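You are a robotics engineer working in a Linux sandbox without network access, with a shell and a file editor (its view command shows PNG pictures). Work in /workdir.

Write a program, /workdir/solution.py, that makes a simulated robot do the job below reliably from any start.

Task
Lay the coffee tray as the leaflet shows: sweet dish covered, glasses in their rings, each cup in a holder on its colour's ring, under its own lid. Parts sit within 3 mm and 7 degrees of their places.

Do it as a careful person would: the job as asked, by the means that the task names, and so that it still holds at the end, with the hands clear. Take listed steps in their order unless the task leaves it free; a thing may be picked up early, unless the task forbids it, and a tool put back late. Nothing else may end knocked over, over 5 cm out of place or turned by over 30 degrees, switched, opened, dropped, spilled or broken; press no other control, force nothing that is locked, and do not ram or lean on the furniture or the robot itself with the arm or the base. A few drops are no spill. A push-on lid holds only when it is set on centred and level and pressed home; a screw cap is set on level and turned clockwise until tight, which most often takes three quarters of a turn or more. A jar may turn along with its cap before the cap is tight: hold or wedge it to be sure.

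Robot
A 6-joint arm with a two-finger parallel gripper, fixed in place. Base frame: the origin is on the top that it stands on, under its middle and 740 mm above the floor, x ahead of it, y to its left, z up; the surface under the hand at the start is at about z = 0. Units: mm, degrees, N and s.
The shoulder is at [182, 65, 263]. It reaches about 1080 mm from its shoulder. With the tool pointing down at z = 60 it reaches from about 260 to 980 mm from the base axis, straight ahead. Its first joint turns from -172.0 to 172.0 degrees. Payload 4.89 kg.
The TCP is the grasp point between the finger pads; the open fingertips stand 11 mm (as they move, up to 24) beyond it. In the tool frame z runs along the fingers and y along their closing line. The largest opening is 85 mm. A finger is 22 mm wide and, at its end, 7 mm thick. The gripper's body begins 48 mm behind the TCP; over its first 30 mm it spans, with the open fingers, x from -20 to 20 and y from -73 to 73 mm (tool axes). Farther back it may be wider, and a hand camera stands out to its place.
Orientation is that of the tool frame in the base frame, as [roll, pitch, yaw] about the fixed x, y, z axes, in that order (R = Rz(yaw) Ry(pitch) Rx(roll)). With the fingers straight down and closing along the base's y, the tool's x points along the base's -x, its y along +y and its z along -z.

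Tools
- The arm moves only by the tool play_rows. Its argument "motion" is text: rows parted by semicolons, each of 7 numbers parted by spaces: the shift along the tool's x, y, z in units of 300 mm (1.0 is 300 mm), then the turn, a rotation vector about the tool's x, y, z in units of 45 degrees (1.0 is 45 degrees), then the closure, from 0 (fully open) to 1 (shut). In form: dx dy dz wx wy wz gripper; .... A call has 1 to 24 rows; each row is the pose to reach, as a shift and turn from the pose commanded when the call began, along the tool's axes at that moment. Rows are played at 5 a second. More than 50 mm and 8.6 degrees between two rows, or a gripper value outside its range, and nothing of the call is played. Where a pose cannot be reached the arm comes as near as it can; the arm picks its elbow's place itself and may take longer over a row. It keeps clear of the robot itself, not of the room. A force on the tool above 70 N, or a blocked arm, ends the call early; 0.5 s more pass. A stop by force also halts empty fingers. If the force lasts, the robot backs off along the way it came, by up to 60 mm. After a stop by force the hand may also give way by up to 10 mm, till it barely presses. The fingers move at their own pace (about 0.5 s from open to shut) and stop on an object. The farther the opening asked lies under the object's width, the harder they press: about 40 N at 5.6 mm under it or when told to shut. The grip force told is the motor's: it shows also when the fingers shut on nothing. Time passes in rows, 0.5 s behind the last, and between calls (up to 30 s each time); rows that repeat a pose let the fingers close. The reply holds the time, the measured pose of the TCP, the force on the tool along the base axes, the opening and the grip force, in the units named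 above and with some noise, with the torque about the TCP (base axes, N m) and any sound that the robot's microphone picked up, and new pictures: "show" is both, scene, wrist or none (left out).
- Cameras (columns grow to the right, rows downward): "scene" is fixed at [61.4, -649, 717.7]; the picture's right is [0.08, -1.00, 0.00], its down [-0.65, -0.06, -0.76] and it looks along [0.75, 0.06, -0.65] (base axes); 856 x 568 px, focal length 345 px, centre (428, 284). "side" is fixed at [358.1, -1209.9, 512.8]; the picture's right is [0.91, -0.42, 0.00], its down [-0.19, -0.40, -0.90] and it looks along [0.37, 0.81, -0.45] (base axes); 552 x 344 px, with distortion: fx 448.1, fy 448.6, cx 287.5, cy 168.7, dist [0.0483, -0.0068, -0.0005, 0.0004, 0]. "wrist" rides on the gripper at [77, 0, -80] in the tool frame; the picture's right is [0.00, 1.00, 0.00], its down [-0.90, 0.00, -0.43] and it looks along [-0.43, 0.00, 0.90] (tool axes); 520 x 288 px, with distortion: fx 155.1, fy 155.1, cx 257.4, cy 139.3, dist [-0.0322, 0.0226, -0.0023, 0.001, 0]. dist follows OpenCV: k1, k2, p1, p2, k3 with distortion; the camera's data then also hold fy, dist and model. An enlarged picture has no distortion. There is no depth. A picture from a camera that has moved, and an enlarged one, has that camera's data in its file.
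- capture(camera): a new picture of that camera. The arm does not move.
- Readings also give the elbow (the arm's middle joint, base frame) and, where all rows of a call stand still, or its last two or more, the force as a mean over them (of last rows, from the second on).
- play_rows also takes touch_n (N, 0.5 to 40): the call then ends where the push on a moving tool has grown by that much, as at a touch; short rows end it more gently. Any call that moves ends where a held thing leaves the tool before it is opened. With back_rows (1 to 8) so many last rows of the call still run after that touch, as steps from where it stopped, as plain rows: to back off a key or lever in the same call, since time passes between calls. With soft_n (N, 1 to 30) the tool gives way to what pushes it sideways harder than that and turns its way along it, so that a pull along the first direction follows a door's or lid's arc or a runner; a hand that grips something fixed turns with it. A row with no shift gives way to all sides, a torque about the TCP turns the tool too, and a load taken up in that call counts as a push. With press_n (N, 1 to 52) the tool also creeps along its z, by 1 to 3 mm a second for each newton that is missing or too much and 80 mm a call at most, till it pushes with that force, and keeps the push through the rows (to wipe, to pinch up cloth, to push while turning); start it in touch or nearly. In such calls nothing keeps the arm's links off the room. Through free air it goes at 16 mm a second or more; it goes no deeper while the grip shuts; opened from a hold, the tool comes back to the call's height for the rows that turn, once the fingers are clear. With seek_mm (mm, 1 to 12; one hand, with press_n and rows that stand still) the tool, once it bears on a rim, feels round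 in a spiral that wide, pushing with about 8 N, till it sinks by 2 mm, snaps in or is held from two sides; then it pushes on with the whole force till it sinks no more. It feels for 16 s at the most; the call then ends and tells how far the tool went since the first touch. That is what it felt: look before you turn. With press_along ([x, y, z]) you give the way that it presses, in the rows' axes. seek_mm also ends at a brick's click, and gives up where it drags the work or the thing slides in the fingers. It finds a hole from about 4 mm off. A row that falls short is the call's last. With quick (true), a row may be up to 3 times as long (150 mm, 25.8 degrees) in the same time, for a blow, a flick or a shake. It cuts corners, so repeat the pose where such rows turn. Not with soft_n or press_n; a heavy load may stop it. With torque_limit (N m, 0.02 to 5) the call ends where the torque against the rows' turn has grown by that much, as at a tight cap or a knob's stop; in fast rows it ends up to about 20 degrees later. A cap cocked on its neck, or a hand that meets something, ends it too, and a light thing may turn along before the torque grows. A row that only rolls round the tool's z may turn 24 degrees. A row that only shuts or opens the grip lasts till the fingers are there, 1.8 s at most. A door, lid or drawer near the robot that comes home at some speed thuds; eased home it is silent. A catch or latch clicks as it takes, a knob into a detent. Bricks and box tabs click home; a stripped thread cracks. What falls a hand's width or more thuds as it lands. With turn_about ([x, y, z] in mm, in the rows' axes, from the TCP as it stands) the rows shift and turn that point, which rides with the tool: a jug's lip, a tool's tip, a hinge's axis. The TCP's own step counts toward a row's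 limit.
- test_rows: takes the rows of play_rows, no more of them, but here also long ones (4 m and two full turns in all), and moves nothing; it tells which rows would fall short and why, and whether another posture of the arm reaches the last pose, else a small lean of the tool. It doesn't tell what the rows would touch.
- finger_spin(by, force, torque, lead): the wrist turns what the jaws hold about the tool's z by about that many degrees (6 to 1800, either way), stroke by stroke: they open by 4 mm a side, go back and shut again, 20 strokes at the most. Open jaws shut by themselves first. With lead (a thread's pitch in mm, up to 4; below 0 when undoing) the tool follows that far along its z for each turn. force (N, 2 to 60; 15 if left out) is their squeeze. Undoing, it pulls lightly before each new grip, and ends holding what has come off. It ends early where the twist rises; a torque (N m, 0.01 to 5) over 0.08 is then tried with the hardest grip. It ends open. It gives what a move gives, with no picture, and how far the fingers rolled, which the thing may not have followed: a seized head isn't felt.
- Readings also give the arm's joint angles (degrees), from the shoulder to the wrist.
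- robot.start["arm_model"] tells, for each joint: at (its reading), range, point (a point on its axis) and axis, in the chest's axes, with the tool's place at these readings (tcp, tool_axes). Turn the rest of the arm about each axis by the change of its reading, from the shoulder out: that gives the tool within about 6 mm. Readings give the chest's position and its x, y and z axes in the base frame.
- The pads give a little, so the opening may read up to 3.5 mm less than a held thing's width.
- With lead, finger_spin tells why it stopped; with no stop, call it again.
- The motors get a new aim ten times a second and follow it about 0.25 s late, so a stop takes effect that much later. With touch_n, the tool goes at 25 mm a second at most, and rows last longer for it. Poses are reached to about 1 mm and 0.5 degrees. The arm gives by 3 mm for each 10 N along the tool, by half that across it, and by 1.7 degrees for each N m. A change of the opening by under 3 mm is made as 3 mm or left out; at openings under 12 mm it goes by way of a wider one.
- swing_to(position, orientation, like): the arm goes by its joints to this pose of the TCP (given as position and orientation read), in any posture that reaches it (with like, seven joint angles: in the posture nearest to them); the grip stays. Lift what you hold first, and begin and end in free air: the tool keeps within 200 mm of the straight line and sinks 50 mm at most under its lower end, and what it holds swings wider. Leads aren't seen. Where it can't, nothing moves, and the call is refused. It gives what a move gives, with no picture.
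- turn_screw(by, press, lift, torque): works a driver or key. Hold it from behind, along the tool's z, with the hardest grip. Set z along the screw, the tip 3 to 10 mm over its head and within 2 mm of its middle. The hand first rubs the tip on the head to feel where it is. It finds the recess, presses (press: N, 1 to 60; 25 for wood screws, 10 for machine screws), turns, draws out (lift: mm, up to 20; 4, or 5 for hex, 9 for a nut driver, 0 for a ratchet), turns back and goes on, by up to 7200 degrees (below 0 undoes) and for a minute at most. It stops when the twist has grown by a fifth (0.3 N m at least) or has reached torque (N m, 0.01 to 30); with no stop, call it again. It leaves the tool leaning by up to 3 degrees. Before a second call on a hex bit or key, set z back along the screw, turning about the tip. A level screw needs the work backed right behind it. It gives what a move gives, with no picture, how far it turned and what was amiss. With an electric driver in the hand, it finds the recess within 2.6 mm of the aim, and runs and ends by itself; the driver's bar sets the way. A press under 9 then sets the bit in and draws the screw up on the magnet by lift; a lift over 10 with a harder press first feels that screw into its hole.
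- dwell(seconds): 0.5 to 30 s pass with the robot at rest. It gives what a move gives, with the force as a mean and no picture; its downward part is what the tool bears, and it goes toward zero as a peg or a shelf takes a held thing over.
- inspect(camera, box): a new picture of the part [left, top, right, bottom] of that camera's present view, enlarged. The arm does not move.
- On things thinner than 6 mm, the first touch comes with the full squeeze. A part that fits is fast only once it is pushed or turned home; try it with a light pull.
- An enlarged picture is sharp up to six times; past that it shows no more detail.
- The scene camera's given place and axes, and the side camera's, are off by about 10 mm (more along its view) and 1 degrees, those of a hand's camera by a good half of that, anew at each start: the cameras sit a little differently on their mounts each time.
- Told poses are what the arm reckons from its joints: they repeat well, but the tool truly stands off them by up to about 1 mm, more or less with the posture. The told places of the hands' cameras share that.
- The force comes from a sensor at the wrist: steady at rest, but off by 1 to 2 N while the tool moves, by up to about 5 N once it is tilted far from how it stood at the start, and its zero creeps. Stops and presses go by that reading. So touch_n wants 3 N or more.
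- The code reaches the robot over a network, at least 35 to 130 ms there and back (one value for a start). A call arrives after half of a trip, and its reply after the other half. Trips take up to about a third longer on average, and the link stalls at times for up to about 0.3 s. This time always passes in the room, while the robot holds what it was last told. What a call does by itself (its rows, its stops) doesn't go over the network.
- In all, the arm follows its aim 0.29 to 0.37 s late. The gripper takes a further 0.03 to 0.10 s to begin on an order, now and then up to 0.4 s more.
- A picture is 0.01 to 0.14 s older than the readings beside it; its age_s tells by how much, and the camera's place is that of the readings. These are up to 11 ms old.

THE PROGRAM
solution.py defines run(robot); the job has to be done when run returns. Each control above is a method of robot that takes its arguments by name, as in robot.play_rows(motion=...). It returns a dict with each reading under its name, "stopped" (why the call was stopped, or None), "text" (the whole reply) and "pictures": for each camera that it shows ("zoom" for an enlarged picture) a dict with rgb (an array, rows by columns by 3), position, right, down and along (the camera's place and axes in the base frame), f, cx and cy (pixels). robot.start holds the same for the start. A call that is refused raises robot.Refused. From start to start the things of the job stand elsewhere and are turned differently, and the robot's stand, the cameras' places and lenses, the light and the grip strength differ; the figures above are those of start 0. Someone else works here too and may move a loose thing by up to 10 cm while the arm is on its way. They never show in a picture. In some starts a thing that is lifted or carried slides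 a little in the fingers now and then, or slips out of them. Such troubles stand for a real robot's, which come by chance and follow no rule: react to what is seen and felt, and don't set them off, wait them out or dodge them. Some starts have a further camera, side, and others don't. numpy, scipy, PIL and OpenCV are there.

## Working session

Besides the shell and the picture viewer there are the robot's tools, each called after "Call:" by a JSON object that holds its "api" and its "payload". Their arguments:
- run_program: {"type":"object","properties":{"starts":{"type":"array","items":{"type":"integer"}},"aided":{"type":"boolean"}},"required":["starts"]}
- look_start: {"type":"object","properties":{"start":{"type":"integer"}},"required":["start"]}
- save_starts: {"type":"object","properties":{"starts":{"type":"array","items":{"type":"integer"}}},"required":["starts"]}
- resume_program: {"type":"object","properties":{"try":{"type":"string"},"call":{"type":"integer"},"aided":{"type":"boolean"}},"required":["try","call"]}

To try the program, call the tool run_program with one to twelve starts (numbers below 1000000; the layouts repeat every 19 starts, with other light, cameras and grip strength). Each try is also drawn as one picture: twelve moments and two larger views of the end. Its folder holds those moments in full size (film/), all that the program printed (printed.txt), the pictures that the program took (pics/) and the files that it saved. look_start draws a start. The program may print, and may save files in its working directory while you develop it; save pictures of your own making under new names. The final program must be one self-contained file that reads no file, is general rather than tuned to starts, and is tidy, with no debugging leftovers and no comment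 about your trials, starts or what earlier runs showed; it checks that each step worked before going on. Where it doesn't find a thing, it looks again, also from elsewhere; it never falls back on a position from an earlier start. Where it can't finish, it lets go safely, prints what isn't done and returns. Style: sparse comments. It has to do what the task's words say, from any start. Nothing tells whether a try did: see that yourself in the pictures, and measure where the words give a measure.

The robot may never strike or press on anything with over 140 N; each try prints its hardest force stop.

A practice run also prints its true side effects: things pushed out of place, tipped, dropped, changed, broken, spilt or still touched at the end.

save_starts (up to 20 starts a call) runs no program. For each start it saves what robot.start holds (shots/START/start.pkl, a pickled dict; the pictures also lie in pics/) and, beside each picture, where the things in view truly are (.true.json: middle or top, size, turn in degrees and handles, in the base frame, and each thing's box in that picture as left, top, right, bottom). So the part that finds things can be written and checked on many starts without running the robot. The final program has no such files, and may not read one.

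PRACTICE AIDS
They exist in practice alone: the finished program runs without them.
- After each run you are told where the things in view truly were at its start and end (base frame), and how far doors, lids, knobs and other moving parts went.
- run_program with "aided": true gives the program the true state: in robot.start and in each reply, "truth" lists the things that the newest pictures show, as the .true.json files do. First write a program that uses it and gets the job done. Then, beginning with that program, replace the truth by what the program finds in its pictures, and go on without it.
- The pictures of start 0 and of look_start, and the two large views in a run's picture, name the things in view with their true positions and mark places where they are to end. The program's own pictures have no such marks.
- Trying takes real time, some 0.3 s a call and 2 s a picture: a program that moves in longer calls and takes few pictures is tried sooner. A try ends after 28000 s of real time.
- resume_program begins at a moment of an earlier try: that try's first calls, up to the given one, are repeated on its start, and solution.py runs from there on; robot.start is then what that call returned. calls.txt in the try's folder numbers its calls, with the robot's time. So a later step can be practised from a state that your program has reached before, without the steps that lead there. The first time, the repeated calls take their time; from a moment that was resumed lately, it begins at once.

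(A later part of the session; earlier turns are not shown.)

```bash
cd /workdir && grep -v '  refit' runs/036_start87/log.txt | grep -v 'hardest press' | sed -n 150,254p | cut -c1-250; sed -n 375,400p runs/036_start87/calls.txt | cut -c1-260; grep -n '^!! 39[0-9]' runs/036_start87/log.txt | cut -c1-600; cat runs/036_start87/printed.txt
```

```text
look green cup [-0.1 -0.3 0.0] 0.00 0.68 #348 t474
look green cup [-0.1 -0.1 0.0] 0.00 0.69 #351 t476
grip 49.96 50.00 26.60 [-0.6 -0.6 0.9] #354 t481
carry [31.9 73.1 73.1 100.9] len 256.30 #355 t482
held [-0.2 -0.2 0.0] 0.65 free [-0.4 -0.1 -0.1] 0.85 0.68 #359 t490
seat holder [-0.1 0.1 0.0] 0.74 #360 t490
held [-0.1 -0.5 0.0] 0.66 free [0.3 0.4 -0.5] 1.05 0.67 #363 t497
touch True [0.9 -0.6 0.1] [-0.3 -0.6 1.6] #363 t497
look green cup [-0.5 0.3 0.0] 0.00 0.64 #367 t502

MOVE blue cup [742.9 11.0 19.4] 82.41 lean 90.00 cost 4.60 False #367 t502
look blue cup [-1.7 0.4 -2.4] 81.08 0.58 #369 t511
look blue cup [-0.8 0.2 -0.2] 80.93 0.58 #372 t513
grip 49.96 49.20 22.90 [-0.3 -1.0 -1.2] #375 t518
carry [19.4 72.6 72.9 73.0 57.5] len 142.79 #376 t519
held [0.7 -0.7 -0.0] 0.56 free [1.5 -1.1 -2.2] 2.92 0.62 #381 t530
held [-0.5 0.1 -0.0] 0.51 free [0.6 -0.2 -2.5] 3.06 0.60 #384 t535
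touch True [0.6 -0.7 -0.4] [0.5 -0.2 1.0] #384 t535
look blue cup [-4.6 6.5 -2.7] 84.68 0.40 #388 t540

MOVE blue cup [735.6 -54.6 28.4] 84.68 lean 50.00 cost 3.00 False #388 t540
look blue cup [0.1 -0.3 -4.2] 65.88 0.69 #390 t542
TROUBLE the blue cup has moved #390 t542
stock 18 {} #402 t551

MOVE blue cup [737.1 -54.7 22.8] 65.31 lean 30.00 cost 1.20 True #402 t551
look blue cup [-1.1 -0.3 1.0] 65.79 0.68 #404 t558
look blue cup [0.3 -0.2 0.7] 66.09 0.69 #407 t560
grip 49.96 49.20 20.60 [0.1 -0.5 0.1] #410 t566
carry [31.1 103.6 105.1 104.0 99.7] len 388.51 #411 t567
held [0.6 0.5 0.0] 0.59 free [0.2 0.7 1.0] 0.76 0.65 #415 t574
seat holder [0.1 -0.1 0.0] 0.67 #416 t574
TROUBLE there is no room for the hand to set the blue cup down #416 t574
carry [99.4 72.0 72.0 57.0] len 185.93 #416 t574
held [0.3 0.3 -0.0] 0.68 free [-0.0 0.0 0.6] 0.62 0.70 #420 t580
held [0.2 0.0 0.0] 0.67 free [-0.1 -0.2 0.4] 0.44 0.68 #423 t585
touch True [1.2 -1.0 0.5] [-0.5 -1.0 -1.3] #423 t585
look blue cup [-0.3 -0.1 0.0] 0.00 0.70 #427 t589

MOVE blue cup [435.1 -434.8 12.0] 0.00 lean 0.00 cost 0.00 True #427 t589
look blue cup [0.1 0.0 0.0] 0.00 0.74 #429 t591
look blue cup [0.0 -0.0 0.0] 0.00 0.72 #432 t594
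grip 49.96 49.60 26.90 [0.3 -0.4 0.5] #435 t598
carry [31.6 73.1 73.1 100.6] len 176.32 #436 t599
held [0.0 0.4 0.0] 0.71 free [-0.3 0.3 -0.1] 0.64 0.72 #440 t606
seat holder [-0.2 0.1 0.0] 0.75 #441 t606
held [-0.1 0.0 -0.0] 0.69 free [-0.2 -0.5 -0.2] 1.16 0.70 #444 t612
touch True [0.1 -0.7 -0.0] [0.1 -0.5 1.0] #444 t612
look blue cup [0.4 0.1 0.0] 0.00 0.70 #448 t617

MOVE yellow cup [455.9 -544.4 12.0] 0.00 lean 0.00 cost 0.00 True #448 t617
look yellow cup [0.5 -0.1 0.0] 0.00 0.75 #450 t619
look yellow cup [-0.4 -0.0 0.0] 0.00 0.74 #453 t622
grip 49.96 49.60 26.90 [0.0 -0.8 0.6] #456 t626
carry [32.4 102.5 102.5 102.5 101.4] len 399.58 #457 t627
held [-0.1 0.4 0.0] 0.70 free [-0.3 0.5 0.0] 0.33 0.71 #461 t633
seat holder [0.1 0.2 0.0] 0.76 #462 t633
held [0.2 0.0 0.0] 0.68 free [0.1 -0.3 -0.1] 0.49 0.68 #465 t640
touch True [0.2 0.1 0.3] [0.1 -0.7 1.1] #465 t640
look yellow cup [-0.2 -0.2 0.0] 0.00 0.69 #469 t644

MOVE red lid [837.2 -382.0 12.0] 0.00 lean 0.00 cost 0.00 True #469 t644
look red lid [0.2 -0.5 0.0] 0.00 0.68 #471 t646
look red lid [0.2 -0.2 0.0] 0.00 0.63 #474 t649
grip 13.80 13.70 24.30 [-0.3 -0.4 0.6] #477 t653
carry [32.6 102.5 102.5 117.7] len 205.09 #478 t654
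held [0.4 0.6 -0.0] 0.56 free [0.6 0.4 -0.1] 0.56 0.60 #482 t661
seat red cup [0.6 0.5 0.0] 0.68 #483 t661
held [-0.6 0.3 -0.0] 0.58 free [0.1 0.1 -0.5] 0.30 0.57 #486 t667
touch True [-0.2 -0.3 0.1] [0.5 -0.9 1.6] #486 t667
look red lid [0.3 0.6 0.0] 0.00 0.59 #490 t672

MOVE green lid [322.8 -436.0 8.6] 24.92 lean 7.00 cost 1.00 True #490 t672
look green lid [-1.1 -0.1 -0.3] 24.26 0.65 #493 t679
look green lid [0.1 0.1 -0.3] 23.92 0.63 #496 t681
grip 13.80 13.70 24.40 [0.7 -1.2 0.2] #499 t686
carry [19.1 101.4 102.1 116.4] len 453.93 #500 t687
held [-0.1 -0.2 -0.0] 0.57 free [0.3 0.1 -0.5] 1.24 0.61 #504 t700
seat green cup [-0.0 0.1 0.0] 0.65 #505 t700
held [0.3 -0.4 0.0] 0.59 free [0.9 -0.2 -0.9] 0.62 0.64 #508 t706
touch True [-0.2 -0.0 -0.0] [0.5 -0.7 2.4] #508 t706
look green lid [-0.4 0.3 0.0] 0.00 0.62 #512 t711

MOVE blue lid [665.0 -556.6 12.0] 0.00 lean 0.00 cost 0.00 True #512 t711
look blue lid [-0.3 0.0 0.0] 0.00 0.70 #514 t714
look blue lid [0.0 0.1 0.0] 0.00 0.67 #517 t716
grip 13.80 13.70 25.00 [-0.3 -0.4 0.6] #520 t721
carry [32.4 102.5 102.5 117.5] len 152.85 #521 t722
held [0.2 -0.6 0.0] 0.60 free [0.2 -0.7 0.2] 0.45 0.59 #525 t728
seat blue cup [-0.3 -0.6 0.0] 0.67 #526 t728
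held [-0.0 0.1 -0.0] 0.60 free [0.5 0.1 -0.3] 0.76 0.61 #529 t733
touch True [-0.4 -0.1 0.1] [-0.2 -0.7 0.9] #529 t733
look blue lid [0.6 -1.4 0.0] 0.00 0.62 #533 t738

MOVE yellow lid [864.7 -95.0 12.0] 0.00 lean 0.00 cost 0.00 True #533 t738
look yellow lid [-0.4 -0.3 0.0] 0.00 0.68 #535 t741
look yellow lid [-0.0 -0.2 0.0] 0.00 0.64 #538 t744
grip 13.80 13.70 24.30 [0.4 -0.2 1.6] #541 t749
carry [31.8 63.0 63.0 116.9] len 201.95 #542 t750
held [-0.3 -0.4 -0.0] 0.59 free [0.1 -0.3 -0.4] 0.58 0.60 #546 t758
seat yellow cup [0.3 0.3 0.0] 0.66 #547 t758
held [0.2 -0.2 -0.0] 0.57 free [0.5 -0.2 -0.3] 0.91 0.61 #550 t764
touch True [-0.3 -0.4 -0.1] [0.4 -0.9 1.4] #550 t764
look yellow lid [-0.1 0.5 0.0] 0.00 0.60 #554 t768
stock 18 {} #566 t780
375 517.8 s play_rows
376 519.1 s play_rows
377 524.6 s play_rows
378 526.9 s play_rows
379 528.8 s play_rows
380 529.9 s play_rows
381 529.9 s inspect
382 531.3 s play_rows
383 535.1 s play_rows
384 535.2 s inspect
385 537.0 s play_rows
386 538.4 s play_rows
387 539.5 s play_rows
388 539.6 s inspect
389 542.2 s play_rows
390 542.3 s inspect
391 543.6 s play_rows
392 544.9 s play_rows
393 547.2 s play_rows
394 547.3 s inspect
395 547.3 s inspect
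396 547.4 s inspect
397 547.4 s inspect
398 550.8 s play_rows
399 550.9 s inspect
400 550.9 s inspect
233:!! 392 out of reach, approached as far as the arm can: row 3 (row 3: joint 3 at its end (1 is at the shoulder); short by 14.0 mm and 0.0 degrees) | the upper arm leant on something, up to 48 N | hardest press of base, trunk or arm so far: 48 N [825.3, -124.1, 141.4] [-0.8, -0.5, -0.9] 64.0
234:!! 393 the upper arm leant on something, up to 48 N | hardest press of base, trunk or arm so far: 48 N [771.4, -76.2, 213.5] [0.0, -0.6, 0.2] 64.0
235:!! 398 hardest press of base, trunk or arm so far: 48 N [759.6, -50.0, 217.2] [-0.2, -1.7, -0.1] 64.0
there is no room for the hand to set the green cup down
the blue cup has moved
there is no room for the hand to set the blue cup down
the tray is laid
real 958 cpu 90 ['251', '170']
```

```bash
cd /workdir && cat src/f_eyes.py src/e_plan.py
```

```text
from e_plan import *  # DEV


# ---------------------------------------------------------------- looking

OVERHEAD = 400.


class Eyes:
    """Takes the hand's camera where it is wanted, and pictures from there."""

    def __init__(self, robot, arm, room):
        self.robot, self.arm, self.room = robot, arm, room
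        self.lens = robot.start['pictures']['wrist']
        self.size = np.array(self.lens['rgb'].shape[1::-1])
        told = View(self.lens).told
        self.told = Pose(arm.pose.local(told.p), arm.pose.R.T @ told.R)
        self.mount = np.zeros(6)
        self.turns = cycle((0, 30, -30, 15, -15))  # each new search looks from other sides
        self.log = []  # DEV

    def picture(self, box=None):
        box = [0, 0, *self.size] if box is None else box
        reply = self.robot.inspect(camera='wrist', box=[int(v) for v in box])
        return View(reply['pictures']['zoom'], self.mount, self.arm.pose, self.arm.width)

    def close_up(self, points, margin):
        """An enlarged picture of these points and `margin` mm round them."""
        camera = Pose(self.told.world(self.mount[:3]), self.told.R @ turn(self.mount[3:]))
        d = camera.local(self.arm.pose.local(np.reshape(points, (-1, 3))))
        depth = np.maximum(d[:, 2:], 40)
        pixels = d[:, :2] / depth * self.lens['f'] + [self.lens['cx'], self.lens['cy']]
        reach = margin * norm(d)[:, None] * self.lens['f'] / depth ** 2
        first, last = (pixels - reach).min(0), (pixels + reach).max(0)
        centre, half = np.clip((first + last) / 2, 25, self.size - 25), np.maximum((last - first) / 2, 24)
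        return self.picture([*np.maximum(centre - half, 0), *np.minimum(centre + half, self.size)])

    def tiles(self):
        """The part of the view that the gripper leaves free, in four enlarged pictures."""
        w, h = self.size
        return [self.picture([x * w, y * h, (x + .39) * w, (y + .39) * h]) for x in (.13, .48) for y in (0, .33)]

    def travel(self, goal):
        corners = self.room.route(self.arm.aim, goal, self.arm.opening)
        if corners:
            self.arm.follow(corners[1:])
        return bool(corners)

    def stand_at(self, eye, yaw, lean):
        """Brings the camera to `eye`, or as near to that as the arm can."""
        options = grid(span(60, 20), span(30, 10), np.arange(0, 241, 30.), [0, 50, 120])
        options = options[np.argsort(abs(options) @ [.5, 1.5, 1, 1], kind='stable')]
        R = hand_pose(yaw + options[:, 0], lean + options[:, 1])
        inward = unit((SHOULDER - eye) * [1, 1, 0])
        poses = Pose(eye + options[:, 2:3] * inward + options[:, 3:] * Z - R @ self.told.p, R)
        clear = np.flatnonzero((self.room.clearance(poses, self.arm.opening) > 15) & (poses.p[:, 2] > 135))
        return any(self.travel(poses[k]) for k in clear[:4])

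    def rise(self):
        if self.arm.aim.p[2] < OVERHEAD:
            self.arm.follow([self.arm.aim.shifted((OVERHEAD - self.arm.aim.p[2]) * Z)])

    def tray_guesses(self):
        """Rough places of the tray: by the fixed camera, then by the hand's from all round."""
        def by_fixed_camera():
            view = View(self.robot.capture(camera='scene')['pictures']['scene'])
            quarters = SHOULDER + grid([-460, 460], [-460, 460], [0])
            return max((search_tray(view, centre, 640) for centre in quarters), key=lambda found: found[0])

        yield by_fixed_camera()
        for yaw in (-30, 30, -90, 90):
            if self.stand_at(SHOULDER * X + 450 * compass(yaw) + (OVERHEAD + 80) * Z, yaw, 0):
                yield search_tray(self.picture(), self.arm.pose.p, 600)
                yield by_fixed_camera()

    def find_tray(self):
        self.rise()
        for score, guess in self.tray_guesses():
            yaw = heading(guess.p)
            if score < .22 or not self.stand_at(guess.p * [1, 1, 0] + (OVERHEAD + 80) * Z, yaw, -10):
                continue
            view = self.close_up(guess.p, 190)
            score, tray = search_tray(view, guess.p, 240)
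            if score > .25:
                both = [align_tray(view, Pose(tray.p, turn(flip * Z) @ tray.R), (5, 5, 12, 1.5)) for flip in (0, 180)]
                paints = [norm(ring_paints(view, a)) for a in both]
                return both[np.argmax([p[:4].sum() - p[4:].sum() for p in paints])], view
        raise Trouble('the tray was not found')

    def find_tray_again(self):
        tray, view = self.find_tray()
        tray = adjust(sight_rings(view, tray), tray, self.mount)[0]
        return Pose(np.r_[tray.p[:2], TRAY_Z], tray.R)

    def set_up(self, extra):
        """Finds the tray, the camera's true place on the hand and the leaflet. `extra` varies the views."""
        room = self.room
        tray, view = self.find_tray()
        sightings = sight_rings(view, tray)
        tray, self.mount, miss = adjust(sightings, tray, self.mount)
        away = heading(-tray.R[:, 1]) + extra
        overviews = [self.picture() for u, v, swing in ((-130, 210, -15), (130, 130, 15))
                     if self.stand_at(tray.world([u + extra, v, OVERHEAD + 110]), away + swing, -22)]
        leaflet, score = search_leaflet(overviews, tray) if overviews else (None, 0)
        self.log.append(('leaflet', score))  # DEV
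        if score < .3:
            raise Trouble('the leaflet was not found')
        room.tray, room.leaflet = tray, leaflet
        for u, height, swing, lean in ((-100, 250, 0, -15), (100, 250, 0, -15), (60, 230, 80, -22),
                                       (-60, 230, -80, -22), (60, 220, -80, 10), (0, 190, 0, 0)):
            back = height * np.tan(np.radians(lean + 14)) * compass(away + swing)
            if self.stand_at(tray.world([u, -30, height]) - back, away + swing, lean):
                view = self.close_up(tray.world([u / 3, 0, 0]), 135)
                sightings += sight_rings(view, align_tray(view, tray, (4, 4, 5, .5)))
                tray, self.mount, miss = adjust(sightings, tray, self.mount)
        self.log.append(('rings', len(sightings), len({k for _, k, _ in sightings}), miss, self.mount))  # DEV
        if len(sightings) < 12 or miss > .6:
            raise Trouble("the tray's rings were not clearly seen")
        for view in overviews:
            view.set_mount(self.mount)
        room.leaflet, score = search_leaflet(overviews, tray)
        self.log.append(('leaflet', score))  # DEV
        room.tray = Pose(np.r_[tray.p[:2], TRAY_Z], tray.R)
        return list({id(view): view for view, _, _ in sightings}.values())

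    def tour(self, stands):
        views = [view for stand in stands if self.stand_at(*stand) for view in self.tiles()]
        if not views:
            raise Trouble('there is no clear way to look from')
        return views

    def survey(self):
        """Pictures of the whole board and of the table beside it."""
        tray = self.room.tray
        away = heading(-tray.R[:, 1])
        stations = [(60, 40, 0, -15), (180, -60, 0, 0), (330, -70, 90, -10), (400, 170, 0, -10), (300, 130, 90, -10)]
        extra = next(self.turns)
        return self.tour((tray.world([side * (u + extra), v - extra, 290]), away + side * (swing + extra), lean)
                         for side, (u, v, swing, lean) in product((-1, 1), stations))

    def look_closely(self, part):
        """Close pictures of the part from two sides."""
        yaws = heading(part.foot) + np.array([-45, 45])
        return [self.close_up(part.hull, 9) for yaw in yaws
                if self.stand_at(part.middle - 50 * compass(yaw) + 190 * Z, yaw, 0)]

    def look_round(self, point):
        """Pictures of what lies round the point, from two sides."""
        yaws = heading(point) + next(self.turns) + np.array([-45, 45])
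        return self.tour((point * [1, 1, 0] - 40 * compass(yaw) + 310 * Z, yaw, -10) for yaw in yaws)
from e_find import *  # DEV


# ---------------------------------------------------------------- planning a move

SQUEEZE, STAND_OFF = 8., 85.
DEAD_ENDS = 30


@dataclass
class Hold:
    """A way to hold a part: where it then sits in the tool's frame, and how wide it is there."""
    part: Part
    width: float
    opening: float
    lean: float
    cost: float

    @property
    def contact(self):
        """The point of the part's axis that lies between the pads."""
        return self.part.at(np.clip(dot((fingertip(self.width) - 8) * Z - self.part.foot, self.part.axis),
                                    0, self.part.shape.height))

    @property
    def load(self):
        """Points round the part, and round where it would be after a slide."""
        return np.vstack([self.part.hull, self.part.hull + 8 * Z])

    def poses(self, part, yaws):
        """Poses of the hand with which the held part lies as this one does."""
        R = part.frame.R @ turn(np.multiply.outer(yaws, Z)) @ self.part.frame.R.T
        return Pose(part.foot - R @ self.part.foot, R)

    def pose_near(self, part, hand):
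        """Of those poses, the one that is turned least from this."""
        axis = hand.R @ self.part.axis
        R = turn(unit(np.cross(axis, part.axis)) * angle(axis, part.axis)) @ hand.R
        return Pose(part.foot - R @ self.part.foot, R)


def holds(part):
    """Ways to hold the part, best first. A grip is (height on the part, depth, offset on the pad, cost)."""
    shape = part.shape
    grips = [(shape.grip_z, shape.grip_depth, 0, 0), (shape.grip_z, .6 * shape.grip_depth, 0, 1.5),
             (shape.grip_z - 1, 5.5, 6, 5)]
    leans = span(49, 7)
    if part.tilt > 45:
        top = shape.rim[1]
        grips = [(top - 6, 9, 0, 0), (top - 6, 5, 0, 1), (top / 2, 9, 0, 2), (4, 6, 0, 4)] if top > 20 \
            else grips + [(top, 7, 0, 2)]
        leans = span(130, 10)
    heights = np.arange(0, shape.height, .5)
    radii = np.interp(heights, shape.outer[1:, 1], shape.outer[1:, 0])
    found = []
    for (height, depth, offset, cost), lean in product(grips, leans):
        axis, aside = hand_pose(0., lean).T @ Z, -np.sign(lean) * offset * X
        x, _, z = ((heights - height)[:, None] * axis + aside).T
        width = 2 * radii[(abs(x) <= 11) & (z <= depth) & (z > depth - 36)].max()
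        held = replace(part, foot=(fingertip(width) - depth) * Z + aside - height * axis, axis=axis)
        cost += abs(lean) / (7 if part.tilt < 45 else 25) + .5 * (lean < 0)
        found += [Hold(held, width, width + slack, lean, cost + extra) for slack, extra in ((14, 0), (7, 5))]
    return sorted(found, key=lambda hold: hold.cost)


def approaches(room, part, hold, hand):
    """Poses in which the open hand can reach or leave the part, best first, and the gaps that they leave."""
    poses, opening = hold.poses(part, np.arange(0, 360, 7.5)), hold.opening
    gaps, bare = np.full(len(poses), 99.), room.changed(without=part)
    stages = [(room, -back, 0) for back in (0, 12, 30, 55, STAND_OFF)] + [(bare, 0, up) for up in (20, 50, 90)]
    for scene, along, up in stages:
        ok = gaps > 1.5
        if ok.any():
            gaps[ok] = np.minimum(gaps[ok], scene.clearance(poses[ok].backed(-along).shifted(up * Z), opening))
    ok = gaps > 1.5
    if not ok.any():
        return []
    poses, gaps = poses[ok], gaps[ok]
    roomy = np.minimum(bare.clearance(poses, opening + 8), 16)
    joints = solve_arm(poses)[0]
    roll = solve_arm(Pose.join([hand]))[0][0, 5]
    awkward = abs(joints[:, 5] - roll) / 90 + np.maximum(abs(joints[:, 5]) - 120, 0) / 15
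    merit = 1.5 * np.minimum(gaps, 4) + .4 * roomy - awkward - np.maximum(40 - joints[:, 2], 0) / 10
    for pose in room.failed:
        merit -= 3 * ((norm(poses.p - pose.p) < 20) & (norm(rotvec(poses.R @ pose.R.T)) < 25))
    return [(merit[k], poses[k]) for k in np.argsort(-merit)]


def free_spots(room, part):
    """Places on the board where the part can be set down for a while: upright, then lying."""
    points = room.board.world(np.c_[grid(span(BOARD_HALF[0] - 32, 12), span(BOARD_HALF[1] - 32, 12))] @ np.eye(2, 3))
    points[:, 2] = BOARD_Z
    space = room.outside(room.tray, TRAY_HALF, points)
    for other in room.parts:
        if other is not part:
            space = np.minimum(space, norm((points - other.middle)[:, :2]) - 32)
    merit = np.minimum(space, 75) - np.maximum(abs(norm(points) - 650) - 150, 0) / 4 - norm(points - part.foot) / 40
    merit[(space < 38) | (norm(points - part.foot) < 40)] = -np.inf
    spots = []
    while len(spots) < 10 and merit.max() > -np.inf:
        spots.append(points[merit.argmax()])
        merit[norm(points - spots[-1]) < 70] = -np.inf
    yield from (replace(part, foot=spot, axis=Z) for spot in spots)
    for spot, yaw in product(spots[:2] if part.tilt > 45 else (), (0, 180, 90, 270)):
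        tilt = min(part.shape.rests, key=lambda rest: abs(rest - part.tilt))
        axis = turn(tilt * compass(heading(room.board.R[:, 0]) + yaw)) @ Z
        yield resting(replace(part, foot=spot - axis * part.shape.height / 2, axis=axis), room)


def leeway(room, part):
    """The gap that the robot has at best in taking the part, were it the only one."""
    bare = replace(room, parts=[])
    return max(bare.clearance(hold.poses(part, np.arange(0, 360, 7.5)), hold.opening).max() for hold in holds(part))


def rakes(glass, part):
    """Places for a glass, held aslant, in which its foot hangs just behind the part's top."""
    outward = unit(part.middle * [1, 1, 0])
    hull = part.hull
    for slant in np.radians([30, 40, 50]):
        height = hull[:, 2].max() - 12 + glass.shape.outer[1, 0] * np.sin(slant)
        rake = replace(glass, foot=np.r_[part.middle[:2], height], axis=np.cos(slant) * Z - np.sin(slant) * outward)
        behind = next(d for d in range(100, -1, -1) if not d or rake.gap(hull - d * outward).min() < 5)
        yield replace(rake, foot=rake.foot + behind * outward)


@dataclass
class Plan:
    hold: Hold
    take: Pose
    target: Part
    put: Pose


def plan_move(room, hand, part, targets):
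    """The best way to bring the part to the first of the targets that it can be brought to."""
    bare = room.changed(without=part)
    options, takes, dead_ends = holds(part), {}, 0
    for target, steepest in targets:
        best = None
        for k, hold in enumerate(options):
            if abs(hold.lean) > steepest or best and best[0] > 22 - hold.cost:
                continue
            if k not in takes:
                takes[k] = approaches(room, part, hold, hand)
            puts = takes[k] and approaches(bare.changed(adding=target), target, hold, takes[k][0][1])
            for (a, take), (b, put) in sorted(product(takes[k][:3], puts[:3]), key=lambda t: -t[0][0] - t[1][0])[:4]:
                if dead_ends > DEAD_ENDS or best and a + b - hold.cost <= best[0]:
                    break
                if bare.route(take.shifted(20 * Z), put.shifted(60 * Z), hold.width, hold.load):
                    best = a + b - hold.cost, Plan(hold, take, target, put)
                else:
                    dead_ends += 1
        if best:
            return best[1]
    return None
```

```bash
cd /workdir && cat dev/shown.py dev/tstock.py dev/tplan.py dev/wrapper.py dev/build.py; cat src/a_base.py
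```

```text
import sys; sys.path[:0]=['/workdir/dev']
from load import *
def overlay(n,k=-1,scale=1.):
    v=unpack(n['views'][0],n['mount']); im=cv2.resize(v.rgb[...,::-1],None,fx=scale,fy=scale,interpolation=cv2.INTER_CUBIC)
    if n['parts'] and k is not None:
        p=n['parts'][k]; others=[o for o in n['room'].parts if norm(o.middle-n['parts'][0].middle)>1]
        for x,y in (v.pixels(outline(p,v,3,others)[0])+.5)*scale-.5: cv2.circle(im,(int(x*8),int(y*8)),6,(255,0,255),-1,cv2.LINE_AA,3)
    cv2.putText(im,f"{n['n']} {n['words'][0]}",(3,14),0,.5,(0,255,0),1); return im
if __name__=='__main__':
    N={n['n']:n for n in notes(sys.argv[1]) if n['views']}
    cv2.imwrite('/tmp/m.png',mont([overlay(N[int(a)],-1,float(sys.argv[3])) for a in sys.argv[4:]],int(sys.argv[2])))
import sys; sys.path[:0]=['/workdir/dev']
from load import *
cv2.setNumThreads(1)
def fake(n,parts):
    job=Job.__new__(Job); job.room=Room(n['room'].tray,n['room'].board,n['room'].leaflet,parts,list(n['rings'])); job.places=n['places']; job.doubted=[]; job.held=None
    class E:
        def look_closely(s,p): print('   closely',p.name); return job.views
    job.eyes=E(); return job
if __name__=='__main__':
  for a in sys.argv[1:]:
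    run,_,call=a.partition(':')
    N=notes('runs/'+run); S=[i for i,n in enumerate(N) if n['words'][0]=='stock']
    i=[i for i in S if N[i]['n']==int(call)][0] if call else S[0]
    n=N[i]; before=list(N[i-1]['room'].parts) if i else []
    if i and N[i-1]['words'][0]=='look' and N[i-1]['words'][4]<.48: before=[p for p in before if norm(p.middle-N[i-1]['parts'][0].middle)>1]
    job=fake(n,before); job.views=views=[unpack(v,n['mount']) for v in n['views']]
    t=time.time(); job.take_stock(views); P=job.room.parts
    diff=[f'{p.name} {p.middle.round()} t{p.tilt:.0f} m{p.match:.2f}' for p in P if not any(q.name==p.name and norm(q.middle-p.middle)<4 for q in n['room'].parts)]
    print(a,len(P),'%.0fs'%(time.time()-t),dict(lacking(P)),'new',diff,'min',{k:round(float(min([p.match for p in P if p.kind==k and p.tilt<3]+[1])),2) for k in SHAPES},'lying',[(p.name,round(p.tilt),round(float(p.match),2)) for p in P if p.tilt>3],flush=True)
"""dry-run of the whole plan from each run's first stock"""
import sys; sys.path[:0]=['/workdir/dev']
from load import *
from tstock import fake
import g_job
for run in sys.argv[1:]:
    with open(run+'/notes.pkl','rb') as f: n=pickle.load(f)
    job=fake(n,list(n['room'].parts)); out=[]
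    class A:
        aim=Pose(*n['views'][-1]['hand'])
        def feel(s,legs,f): s.aim=legs[-1][0]
        def follow(s,c,mm=0): s.aim=c[-1]
    job.arm=arm=A(); job.note=lambda *a,**k:None
    def take(part,plan):
        job.replace_part(part,None); job.held=plan.hold; job.was=part; arm.aim=plan.take
        j,c,r=solve_arm(Pose.join([plan.take,plan.put])); g=(job.room.fixed_gap(c)-r).min()
        if g<8 or plan.hold.cost>4: out.append(f'{part.name} lean{plan.hold.lean:.0f} c{plan.hold.cost:.0f} g{g:.0f}')
    def set_down(target,put,place=None):
        job.room.parts.append(target); arm.aim=put.backed(70); job.held=None
        if not place: out.append('park '+target.name)
    job.take,job.set_down=take,set_down; job.carry=lambda p:None; job.look_at_held=lambda:None
    def recover(points): out.append('RAKE'); job.room.parts.append(job.was); job.held=None; arm.aim=arm.aim.shifted(150*Z)
    job.recover=recover
    t=time.process_time(); k=0
    while job.undone() and k<40:
        k+=1
        try: job.step(job.undone()[0])
        except Trouble as e: out.append('STUCK '+e.args[0]); break
    print(run[5:],'L%d'%(int(run.split('start')[1])%19),k,'steps %.0fs'%(time.process_time()-t),out,flush=True)
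import sys; sys.path[:0]=['/workdir/src','/workdir/dev']
import g_job
from rec import *
def run(robot):
    t=time.time()
    robot=Rec(robot); J=g_job.Job
    def make(r):
        job=J(r); instrument(job,r); return job
    g_job.Job=make
    try: g_job.run(robot)
    finally: g_job.Job=J
import re,sys
out=[]
for n in 'a_base b_parts c_arm d_see e_find e_plan f_eyes g_job'.split():
    t=''.join(l for l in open(f'/workdir/src/{n}.py') if '# DEV' not in l)
    out.append(t.strip('\n'))
s='\n\n\n'.join(out)+'\n'
s=re.sub(r'\n\n\n+(    )',r'\n\n\1',s)
s=re.sub(r'\n{4,}','\n\n\n',s)
open(sys.argv[1] if len(sys.argv)>1 else '/workdir/solution.py','w').write(s)
print(len(s.split('\n')),'lines'); 
for i,l in enumerate(s.split('\n'),1):
    if len(l)>120: print(i,len(l),l.strip()[:60])
"""Lays the coffee tray in the leaflet's order: dish, cover, glasses, holders, cups, lids."""
from collections import Counter
from contextlib import suppress
from dataclasses import dataclass, field, replace
from functools import cached_property, lru_cache
from itertools import cycle, permutations, product

import cv2
import numpy as np
from scipy import ndimage
from scipy.optimize import least_squares
from scipy.spatial.distance import cdist
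from scipy.spatial.transform import Rotation

X, Y, Z = np.eye(3)


def unit(v):
    return v / np.maximum(np.linalg.norm(v, axis=-1, keepdims=True), 1e-9)


def norm(v):
    return np.linalg.norm(v, axis=-1)


def dot(a, b):
    return (a * b).sum(-1)


def turn(rotvec):
    return Rotation.from_rotvec(rotvec, degrees=True).as_matrix()


def rotvec(R):
    return Rotation.from_matrix(R).as_rotvec(degrees=True)


def angle(a, b):
    return np.degrees(np.arccos(np.clip(dot(a, b), -1, 1)))


def wrap(degrees):
    return (degrees + 180) % 360 - 180


def heading(v):
    return np.degrees(np.arctan2(v[..., 1], v[..., 0]))


def compass(degrees):
    a = np.radians(degrees)
    return np.stack([np.cos(a), np.sin(a), 0 * a], -1)


def upon(axis):
    """The least turn that takes z onto this axis."""
    hinge = np.cross(Z, axis) + 1e-7 * X
    return turn(unit(hinge) * angle(Z, axis)[..., None])


def grid(*axes):
    return np.stack(np.meshgrid(*axes, indexing='ij'), -1).reshape(-1, len(axes))


def span(half, step):
    return np.arange(-(half // step), half // step + 1) * float(step)
```

```bash
cd /workdir && cat src/b_parts.py src/d_see.py
```

```text
from a_base import *  # DEV


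# ---------------------------------------------------------------- the parts

class Lathe:
    """A turned part. Its outline runs from the foot outward, up, and back to the axis.

    Each corner is (radius, height, stuff of the face that ends there); `lines` are the
    corners that show as a line, `beads` further rings. `grip` is the height at which it is
    taken and how far the fingertips may reach past that; `rests` the tilts at which it lies.
    """
    CELL, BELOW, CELLS = 0.25, 100, (1080, 520)

    def __init__(self, outline, lines, grip, rests, beads=(), clear=False):
        self.rz = np.array([c[:2] for c in outline], float)
        self.stuff = [c[2] for c in outline[1:]]
        self.stuffs = sorted(set(self.stuff) - {''})
        self.lines, self.beads, self.clear, self.rests = lines, beads, clear, rests
        self.grip_z, self.grip_depth = grip
        self.radius, self.height = self.rz.max(0)
        self.normal = unit(np.diff(self.rz, axis=0))[:, ::-1] * [1, -1]
        self.outer = self.rz[:self.rz[:, 1].argmax() + 1]
        self.solid = ndimage.binary_erosion(self._fill(self.rz), iterations=2, border_value=1)
        full = self._fill(np.vstack([self.outer, [0, self.height]]))
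        gaps = ndimage.distance_transform_edt(~full) - ndimage.distance_transform_edt(full)
        self.gaps = (gaps * self.CELL).astype(np.float32)
        ring = compass(np.arange(0, 360, 30.))
        self.hull = np.vstack([ring * r + z * Z for r, z in self.outer[1:]])
        self.rim = self.rz[self.rz[:, 0].argmax()] - [.5, 0]
        self.templates = {}

    def _fill(self, rz):
        mask = np.zeros(self.CELLS, np.uint8)
        cv2.fillPoly(mask, [np.round((rz + [0, self.BELOW]) / self.CELL).astype(np.int32)], 1)
        return mask > 0

    def _cell(self, r, z):
        return (np.clip((z + self.BELOW) / self.CELL + .5, 0, self.CELLS[0] - 1).astype(int),
                np.minimum(r / self.CELL + .5, self.CELLS[1] - 1).astype(int))

    def gap(self, r, z):
        return self.gaps[self._cell(r, z)]

    def hides(self, points, eye, first=1.5, last=70):
        ray = points[:, None] + unit(eye - points)[:, None] * np.arange(first, last, 1.2)[:, None]
        return self.solid[self._cell(norm(ray[..., :2]), ray[..., 2])].any(1)

    def veils(self, points, eye):
        """Which points on a clear part's far side show only through its near wall."""
        ray = eye - points
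        mouth = points + ray * (self.height + .5 - points[:, 2:]) / np.maximum(ray[:, 2:], 1e-3)
        far = dot(unit(points * [1, 1, 0]), unit(ray)) < -.2
        return far & (points[:, 2] > 1) & (norm(mouth[:, :2]) > self.radius + 1)

    def contour(self, eye, step):
        """Points and tangents of the edges that are seen from `eye`, in the part's frame."""
        points, tangents = [], []

        def circle(r):
            return compass(np.linspace(0, 360, max(4, int(6.3 * r / step)), endpoint=False))

        for k, (r, z) in enumerate(self.rz[1:-1], 1):
            e = circle(r)
            p = e * r + z * Z
            a, b = (dot(e * n[0] + n[1] * Z, eye - p) > 0 for n in self.normal[k - 1:k + 1])
            keep = (a | self.clear) | b if k in self.lines else (a != b) & (k < len(self.outer))
            points.append(p[keep])
            tangents.append(np.cross(Z, e)[keep])
        for r, z in self.beads:
            points.append(circle(r) * r + z * Z)
            tangents.append(np.cross(Z, circle(r)))
        for a, b, n in zip(self.rz, self.rz[1:], self.normal):
            count = round(norm(b - a) / step)
            cos = (a[0] - n[1] * (eye[2] - a[1]) / n[0]) / (norm(eye[:2]) + 1e-6) if n[0] > .05 else 2
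            if abs(cos) < 1 and count:
                q = a + (b - a) * ((np.arange(count) + .5) / count)[:, None]
                for e in compass(heading(eye) + np.degrees(np.arccos(cos)) * np.array([-1, 1])):
                    points.append(q[:, :1] * e + q[:, 1:] * Z)
                    tangents.append(np.tile(unit((b - a)[0] * e + (b - a)[1] * Z), (count, 1)))
        points, tangents = np.vstack(points), np.vstack(tangents)
        keep = ~(self.veils if self.clear else self.hides)(points, eye)
        return points[keep], tangents[keep]

    def template(self, eye):
        """A sparse contour, near enough to that from `eye`."""
        middle = self.height / 2 * Z
        slope = round(angle(unit(eye - middle), Z) / 6) * 6
        if slope not in self.templates:
            self.templates[slope] = self.contour(middle + 300 * turn(slope * Y) @ Z, 6)
        R = turn(heading(eye) * Z)
        return [a @ R.T for a in self.templates[slope]]

    def surface(self, eye, stuff):
        """Points on the faces of this stuff that are seen from `eye`."""
        points = [np.zeros((0, 3))]
        for a, b, n, s in zip(self.rz, self.rz[1:], self.normal, self.stuff):
            count = max(1, round(norm(b - a) / 3.5))
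            for r, z in a + (b - a) * ((np.arange(count) + .5) / count)[:, None] if s == stuff else ():
                e = compass(np.linspace(0, 360, int(1.8 * r) + 1, endpoint=False))
                p = e * r + z * Z
                points.append(p[dot(e * n[0] + n[1] * Z, unit(eye - p)) > .15])
        points = np.vstack(points)
        return points[~self.hides(points, eye)]


KNOB = [(3.4, 28.3, ''), (6.9, 31.3, ''), (6.9, 38.3, ''), (2.8, 42.7, ''), (1, 45.3, ''), (0, 45.5, '')]
SHAPES = {
    'dish': Lathe([(0, 0, ''), (21.1, 0, ''), (21.1, 2.7, ''), (18.7, 7, 'gold'), (24.2, 11, 'gold'),
                   (29.1, 18.5, 'gold'), (28.9, 35, 'gold'), (26.1, 35, 'gold'), (26.4, 18, 'gold'),
                   (22.7, 11.6, ''), (0, 11.6, 'white')], lines=(2, 6, 7), grip=(29, 14), rests=()),
    'cover': Lathe([(0, 0, ''), (24.5, 0, ''), (24.5, 5.9, ''), (29.3, 6, ''), (30.1, 7.2, ''), (29.2, 8.2, ''),
                    (26.6, 11.4, 'gold'), (20.6, 17.3, 'gold'), (11.8, 22.5, 'gold'), (3.9, 24.4, 'gold'), *KNOB],
                   lines=(4, 5, 7, 12), grip=(35, 6.5), rests=(23, 122)),
    'glass': Lathe([(0, 0, ''), (17.4, 0, ''), (20.2, 65.3, 'glass'), (19.1, 66.4, ''), (18.2, 65.4, ''),
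                    (14.7, 9, 'glass'), (0, 9, 'glass')],
                   lines=(2, 4), grip=(61, 20), rests=(87.5,), beads=[(20, 51.4)], clear=True),
    'holder': Lathe([(0, 0, ''), (18.4, 0, ''), (18.6, 3, ''), (13, 8, 'steel'), (13.3, 9, ''), (19, 13.3, ''),
                     (25.3, 27.4, ''), (27.5, 43.9, ''), (26.3, 45, ''), (24.5, 44.2, ''), (22.7, 29.3, 'steel'),
                     (15.3, 13, 'steel'), (0, 13, 'steel')],
                    lines=(2, 7, 9, 11), grip=(42, 19), rests=(77,)),
    'cup': Lathe([(0, 0, ''), (14.8, 0, ''), (21.7, 15.7, 'paint'), (25, 47.2, 'paint'), (24, 48.1, ''),
                  (22.8, 47.3, ''), (19.2, 15.3, 'white'), (13, 3, 'white'), (0, 3, 'white')],
                 lines=(3, 5), grip=(46, 10.5), rests=(83.5, 66)),
    'lid': Lathe([(0, 0, ''), (21, 0, ''), (21.2, 5.7, ''), (26.5, 5.8, ''), (27.3, 6.9, ''), (26.5, 8.1, ''),
                  (24.3, 11.4, 'paint'), (18.9, 17.4, 'paint'), (10.9, 22.5, 'paint'), (3.9, 24.4, 'paint'), *KNOB],
                 lines=(4, 5, 12), grip=(35, 6.5), rests=(25, 124)),
}
RING_SHAPES = {f'{kind} ring': Lathe([(0, -2, ''), (r + 3.8, -2, ''), (r + 3.8, -.2, ''), (r + 3.1, 3.6, ''),
                                      (r + 1.4, 3.7, ''), (r, -.2, ''), (0, -.2, '')],
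                                     lines=(2, 3, 4, 5), grip=(0, 0), rests=())
               for kind, r in (('dish', 21.7), ('glass', 18.2), ('holder', 19.2))}
# A hue is (log red/green, log green/blue).
PAINTS = {'blue': np.array([-.27, -.5]), 'red': np.array([1., .18]),
          'green': np.array([-.5, .45]), 'yellow': np.array([.24, .95])}
GOLD, GREY, WOOD = np.array([(.32, .68), (.1, .13), (.3, .3)])
SET = [('dish', ''), ('cover', '')] + [('glass', '')] * 4 + [('holder', '')] * 4 + list(product(('cup', 'lid'), PAINTS))


@dataclass(eq=False)
class Part:
    kind: str
    foot: np.ndarray
    axis: np.ndarray
    colour: str = ''
    match: float = 0.

    @property
    def shape(self):
        return SHAPES.get(self.kind) or RING_SHAPES[self.kind]

    @property
    def name(self):
        return f'{self.colour} {self.kind}'.strip()

    @property
    def middle(self):
        return self.at(self.shape.height / 2)

    @property
    def tilt(self):
        return angle(self.axis, Z)

    @property
    def frame(self):
        return Pose(self.foot, upon(self.axis))

    @property
    def hull(self):
        return self.frame.world(self.shape.hull)

    def at(self, height):
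        return self.foot + height * self.axis

    def gap(self, points):
        z = (points - self.foot) @ self.axis
        return self.shape.gap(norm(points - self.foot - z[..., None] * self.axis), z)

    def within(self, frame):
        return self.carried(frame, ORIGIN)

    def placed(self, frame):
        return self.carried(ORIGIN, frame)

    def carried(self, source, target):
        """This part, moved as a hand that goes from one pose to the other would move it."""
        R = target.R @ source.R.T
        return replace(self, foot=target.p + R @ (self.foot - source.p), axis=R @ self.axis)


@dataclass(eq=False)
class Pose:
    """One pose, or a stack of them."""
    p: np.ndarray
    R: np.ndarray

    @staticmethod
    def level(p, yaw):
        return Pose(np.array(p, float), turn(yaw * Z))

    @staticmethod
    def join(poses):
        return Pose(np.vstack([a.p for a in poses]), np.vstack([a.R.reshape(-1, 3, 3) for a in poses]))

    def __getitem__(self, k):
        return Pose(self.p[k], self.R[k])

    def __len__(self):
        return len(self.p)

    def world(self, local):
        if self.p.ndim == 1:
            return self.p + np.asarray(local) @ self.R.T
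        return self.p[:, None] + local @ self.R.transpose(0, 2, 1)

    def local(self, points):
        return (points - self.p) @ self.R

    def shifted(self, by):
        return Pose(self.p + by, self.R)

    def backed(self, by):
        return self.shifted(-by * self.R[..., 2])


ORIGIN = Pose(np.zeros(3), np.eye(3))
# The tray's frame lies in the middle of its floor, y toward the row of glasses.
BOARD_Z, TRAY_Z, RING_Z = 12., 16., .5
RINGS = np.array([(u, v, RING_Z) for v in (-63., 70.8) for u in (-112.3, -37.4, 37.4, 112.3)] + [(0, 6.6, RING_Z)])
RING_RADII = [21.2] * 4 + [19.9] * 4 + [23.4]
TRAY_HALF, BOARD_HALF = np.array([160., 110.]), np.array([428., 162.])
BOARD = np.c_[BOARD_HALF * [(1, 1), (-1, 1), (-1, -1), (1, -1)], [BOARD_Z] * 4]
# The leaflet's frame lies in the middle of its lower edge, y toward its back.
LEAFLET = np.array([(-210, 0, 0), (210, 0, 0), (210, 149, 258), (-210, 149, 258)], float)
LEAFLET_NORMALS = np.roll(compass(np.linspace(6, 150, 9)), 1, axis=1)  # round its top edge, from its prop to its face
from c_arm import *  # DEV


# ---------------------------------------------------------------- pictures

LOGARITHMS = np.log(np.arange(256, dtype=np.float32) + 20)
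EDGE_UNIT = np.float32(30000)  # edge fields are kept as small integers, as there are many of them


def edge_field(log_image, soft=.04):
    """Per pixel a vector at twice the edge's normal angle, of length up to 1 by its contrast."""
    smooth = cv2.GaussianBlur(log_image, (0, 0), .8)
    gx, gy = cv2.Sobel(smooth, cv2.CV_32F, 1, 0) / 8, cv2.Sobel(smooth, cv2.CV_32F, 0, 1) / 8
    doubled = np.dstack([dot(gx, gx) - dot(gy, gy), 2 * dot(gx, gy)])
    strength = np.sqrt(norm(doubled)) + 1e-6
    return doubled / (strength * (strength + soft))[..., None]


def edge_code(tangent):
    x, y = np.moveaxis(unit(tangent), -1, 0)
    return np.stack([y * y - x * x, -2 * x * y], -1)


def sample(image, pixels):
    count = pixels.size // 2
    flat = np.zeros((count // 512 + 1, 512, 2), np.float32)
    flat.reshape(-1, 2)[:count] = pixels.reshape(-1, 2)
    out = cv2.remap(image, flat, None, cv2.INTER_LINEAR).reshape((-1,) + image.shape[2:])
    return out[:count].reshape(pixels.shape[:-1] + image.shape[2:])


@lru_cache(48)
def blurred_edges(view, level):
    return cv2.GaussianBlur(view.sharp_edges, (0, 0), 2 ** (level / 2))


class View:
    """A picture without distortion. `mount` corrects its camera's told place: shift and turn in its axes."""

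    def __init__(self, picture, mount=np.zeros(6), hand=None, opening=OPENING):
        self.rgb = np.ascontiguousarray(picture['rgb'], np.uint8)
        self.told = Pose(np.array(picture['position'], float),
                         np.array([picture['right'], picture['down'], picture['along']], float).T)
        self.f, self.centre = picture['f'], np.array([picture['cx'], picture['cy']]) - .5
        self.hand, self.opening = hand, opening
        self.set_mount(mount)

    def set_mount(self, mount):
        self.camera = Pose(self.told.world(mount[:3]), self.told.R @ turn(mount[3:]))
        self.eye = self.camera.p

    def pixels(self, points):
        d = self.camera.local(points)
        return d[..., :2] / np.maximum(d[..., 2:], 5) * self.f + self.centre

    def scale(self, point):
        return self.f / max(self.camera.local(point)[2], 20)

    @property
    def log(self):
        return cv2.LUT(self.rgb, LOGARITHMS)

    @cached_property
    def free(self):
        """1 where the gripper doesn't block the view."""
        mask = np.pad(np.ones(np.subtract(self.rgb.shape[:2], 2), np.uint8), 1)
        for block in hand_blocks(self.opening) if self.hand else ():
            corners = np.clip(self.pixels(self.hand.world(block)), -3e4, 3e4).astype(np.int32)
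            cv2.fillConvexPoly(mask, cv2.convexHull(corners), 0)
        return mask

    @cached_property
    def sharp_edges(self):
        return (edge_field(self.log) * self.free[..., None] * EDGE_UNIT).astype(np.int16)

    def shows(self, points):
        return sample(self.free, self.pixels(points)) > 0

    def hues(self, points):
        return -np.diff(sample(self.log, self.pixels(points)))

    def soft_hues(self, points):
        return sample(cv2.GaussianBlur(-np.diff(self.log), (0, 0), self.f / 70), self.pixels(points))

    def edges(self, pixels, blur=0.):
        edges = blurred_edges(self, round(2 * np.log2(blur))) if blur > .6 else self.sharp_edges
        return sample(edges, pixels) / EDGE_UNIT

    def on_plane(self, points):
        """The edge field of the picture as laid onto a level grid of points, and what it shows of them."""
        pixels = self.pixels(points)
        step = norm(points[0, 1] - points[0, 0]) * self.scale(points.mean((0, 1)))
        image = cv2.GaussianBlur(self.log, (0, 0), step / 2.5) if step > 1.5 else self.log
        shown = cv2.erode(sample(self.free, pixels), np.ones((5, 5), np.uint8)).astype(np.float32)
        return edge_field(sample(image, pixels)) * shown[..., None], shown


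def plane(frame, half, step, z):
    u, v = np.meshgrid(span(half[0], step), span(half[1], step))
    points = frame.world(np.dstack([u, v, 0 * u]))
    points[..., 2] = z
    return points


def circle_votes(edges, shown, radius, width):
    """For each pixel how well a circle round it lies on edges, and how much of that circle shows."""
    reach = int(radius + 3 * width)
    x, y = np.meshgrid(span(reach, 1), span(reach, 1))
    band = np.exp(-.5 * ((np.hypot(x, y) - radius) / width) ** 2)
    band = (band / band.sum()).astype(np.float32)
    code = edge_code(np.dstack([-y, x])).astype(np.float32)
    votes = sum(cv2.filter2D(edges[..., k], -1, band * code[..., k], borderType=cv2.BORDER_CONSTANT) for k in (0, 1))
    return votes, cv2.filter2D(shown, -1, band, borderType=cv2.BORDER_CONSTANT)


def climb(score, spread, rounds=9, tries=160):
    """The offsets that score best, by drawing ever closer round the best draws. `score(offsets, closeness)`."""
    rng = np.random.default_rng(1)
    spread = np.array(spread, float)
    mean, sigma = np.zeros(len(spread)), spread.copy()
    for _ in range(rounds):
        draws = rng.normal(size=(tries // 2, len(spread))) * sigma
        draws = mean + np.vstack([draws, -draws])
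        best = draws[np.argsort(-score(draws, sigma))[:tries // 8]]
        mean, sigma = best.mean(0), .35 * sigma + .65 * best.std(0)
    return mean


# ---------------------------------------------------------------- tray, board and leaflet

def search_tray(view, centre, half):
    """The best score for the pattern of rings within `half` of `centre`, and its place."""
    step = 2.
    points = plane(Pose.level(centre, 0), (half, half), step, TRAY_Z + RING_Z)
    votes, seen = circle_votes(*view.on_plane(points), 21 / step, 1.)
    votes = ndimage.maximum_filter(np.minimum(votes / np.maximum(seen, 1), .6), 3)
    padded = np.pad(votes, 80)
    best = (-1, None)
    for yaw, size in product(range(0, 360, 3), (.96, 1., 1.04)):
        shifts = np.round(RINGS @ turn(yaw * Z).T * size / step).astype(int) + 80
        total = sum(padded[j:j + votes.shape[0], i:i + votes.shape[1]] for i, j, _ in shifts) / len(RINGS)
        if total.max() > best[0]:
            best = (total.max(), Pose.level(points.reshape(-1, 3)[total.argmax()] - RING_Z * Z, yaw))
    return best


def ring_centre(view, centre, radius, painted):
    """Where the ring that is expected round `centre` lies, by its ridge; None if that isn't clear."""
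    spokes, along = compass(np.arange(0, 360, 4.)), np.linspace(-5, 5, 31)
    design = np.c_[spokes[:, :2], np.ones(len(spokes))]
    for _ in range(5):
        pixels = view.pixels(centre + spokes[:, None] * (radius + along)[:, None])
        if not sample(view.free, pixels).all():
            return None
        cuts = sample(view.log, pixels)
        inner, outer = cuts[:, :3].mean(1, keepdims=True), cuts[:, -3:].mean(1, keepdims=True)
        cuts = cuts - inner - (outer - inner) * (.5 + along / 10)[:, None]
        ridge = norm(cuts - .8 * painted * cuts.mean(2, keepdims=True))
        ridge = np.maximum(ridge - .3 * ridge.max(1, keepdims=True), 1e-9)
        offsets, weights = ridge @ along / ridge.sum(1), np.ones(len(spokes))
        for _ in range(4):
            fit = np.linalg.lstsq(design * weights[:, None], offsets * weights, rcond=None)[0]
            misses = offsets - design @ fit
            weights = 1 / np.hypot(1, misses / .4)
        centre = centre + [fit[0], fit[1], 0]
    return centre if np.median(abs(misses)) < .42 and abs(fit[2]) < 1.2 else None


def align_tray(view, tray, spread):
    """The tray's frame, moved so that its rings lie on edges of this view."""
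    spokes = compass(np.arange(0, 360, 15.))
    points = np.vstack([c + r * spokes for c, r in zip(RINGS, RING_RADII)])
    pixels = view.pixels(tray.world(points))
    code = edge_code(view.pixels(tray.world(points + .1 * np.tile(np.cross(Z, spokes), (len(RINGS), 1)))) - pixels)

    def moved(q):
        return Pose(tray.p + q[..., :3], turn(q[..., 3:] * Z) @ tray.R)

    def score(q, sigma):
        blur = np.clip(sigma[0] * .5, 1.2, 3) * view.scale(tray.p)
        return dot(view.edges(view.pixels(moved(q).world(points)), blur), code).sum(1)

    return moved(climb(score, spread, tries=800))


def sight_rings(view, tray, among=range(len(RINGS))):
    """(view, ring number, pixel) for each ring that is clearly seen."""
    found = [(k, ring_centre(view, tray.world(RINGS[k]), RING_RADII[k], k < 4)) for k in among]
    return [(view, k, view.pixels(c)) for k, c in found if c is not None]


def adjust(sightings, tray, mount):
    """The tray's frame and the hand camera's mount that fit the sighted rings, and the typical miss in mm."""
    views = list({id(view): view for view, _, _ in sightings}.values())

    def misses(q):
        for view in views:
            view.set_mount(q[4:])
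        rings = Pose.level(q[:3], q[3]).world(RINGS)
        seen = [(view.pixels(rings[k]) - pixel) / view.scale(rings[k]) * (1 if k < 4 else .6)
                for view, k, pixel in sightings]
        return np.concatenate(seen + [[.4 * (q[2] - TRAY_Z)], .3 * q[4:] / [7, 7, 12, .8, .8, .8]])

    q = least_squares(misses, np.r_[tray.p, heading(tray.R[:, 0]), mount], loss='soft_l1', f_scale=.4).x
    return Pose.level(q[:3], q[3]), q[4:], np.median(abs(misses(q)[:-7]))


def ring_paints(view, tray):
    """For each of the eight outer rings its colour against the tray's floor, as logarithms."""
    spokes = compass(np.arange(0, 360, 6.))
    paints = []
    for centre, radius in zip(RINGS[:8], RING_RADII):
        ring, floor = (tray.world(centre + r * spokes) for r in (radius, radius - 7))
        steps = sample(view.log, view.pixels(ring)) - sample(view.log, view.pixels(floor))
        steps = np.vstack([steps[view.shows(ring)], np.zeros(3)])
        paints.append(np.median(steps - steps.mean(1, keepdims=True), 0))
    return np.array(paints)


def ring_colours(views, tray):
    """The colours of the four rings for the holders."""
    hues = []
    for centre, radius in zip(RINGS[:4], RING_RADII):
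        ridge = tray.world(centre + radius * compass(np.arange(0, 360, 6.)))
        samples = [view.hues(ridge) for view in views if view.shows(ridge).all()]
        if not samples:
            raise Trouble("a ring's colour was not seen")
        hues.append(np.median(np.vstack(samples), 0))
    return min(permutations(PAINTS), key=lambda order: norm(np.array(hues) - [PAINTS[c] for c in order]).sum())


def line_support(views, starts, ends, blur, count=24):
    """How well sets of straight lines (..., lines, 3) lie on edges, as a mean over the views."""
    along = np.linspace(.02, .98, count)[:, None]
    total = 0
    for view in views:
        points = starts[..., None, :] + (ends - starts)[..., None, :] * along
        pixels = view.pixels(points)
        code = edge_code(view.pixels(points + .001 * (ends - starts)[..., None, :]) - pixels)
        total = total + dot(view.edges(pixels, blur), code).mean((-1, -2))
    return total / len(views)


def beside(tray, q):
    """Frames on the table, given as shift along the tray's axes and turn from them."""
    return Pose(tray.world(q * [1, 1, 0]) * [1, 1, 0], turn(q[..., 2:] * Z) @ tray.R)


def search_leaflet(views, tray):
    """The leaflet's frame, from its outline in several views, and its score."""
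    def score(q, blur):
        corners = beside(tray, q).world(LEAFLET)
        return line_support(views, corners, np.roll(corners, 1, 1), blur, 14)

    coarse = grid(span(330, 14), np.arange(120, 420, 10.), span(36, 4))
    rough = np.concatenate([score(q, 3.) for q in np.array_split(coarse, 24)])
    fine = np.array([q + climb(lambda d, sigma: score(q + d, sigma[0] / 4), (9, 7, 2.5))
                     for q in coarse[np.argsort(-rough)[:12]]])
    scores = score(fine, 0)
    return beside(tray, fine[scores.argmax()]), scores.max()


def search_board(views, tray):
    """The frame of the board that the tray stands on, from its four edges."""
    def score(q, blur):
        corners = beside(tray, q).world(BOARD)
        return line_support(views, corners, np.roll(corners, 1, 1), blur, 60)

    coarse = grid(span(60, 4), span(52, 4), [0])
    q = coarse[np.concatenate([score(q, 3.) for q in np.array_split(coarse, 3)]).argmax()]
    q = q + climb(lambda d, sigma: score(q + d, sigma[0]), (3, 3, .5), 5, 64)
    return beside(tray, q)
```

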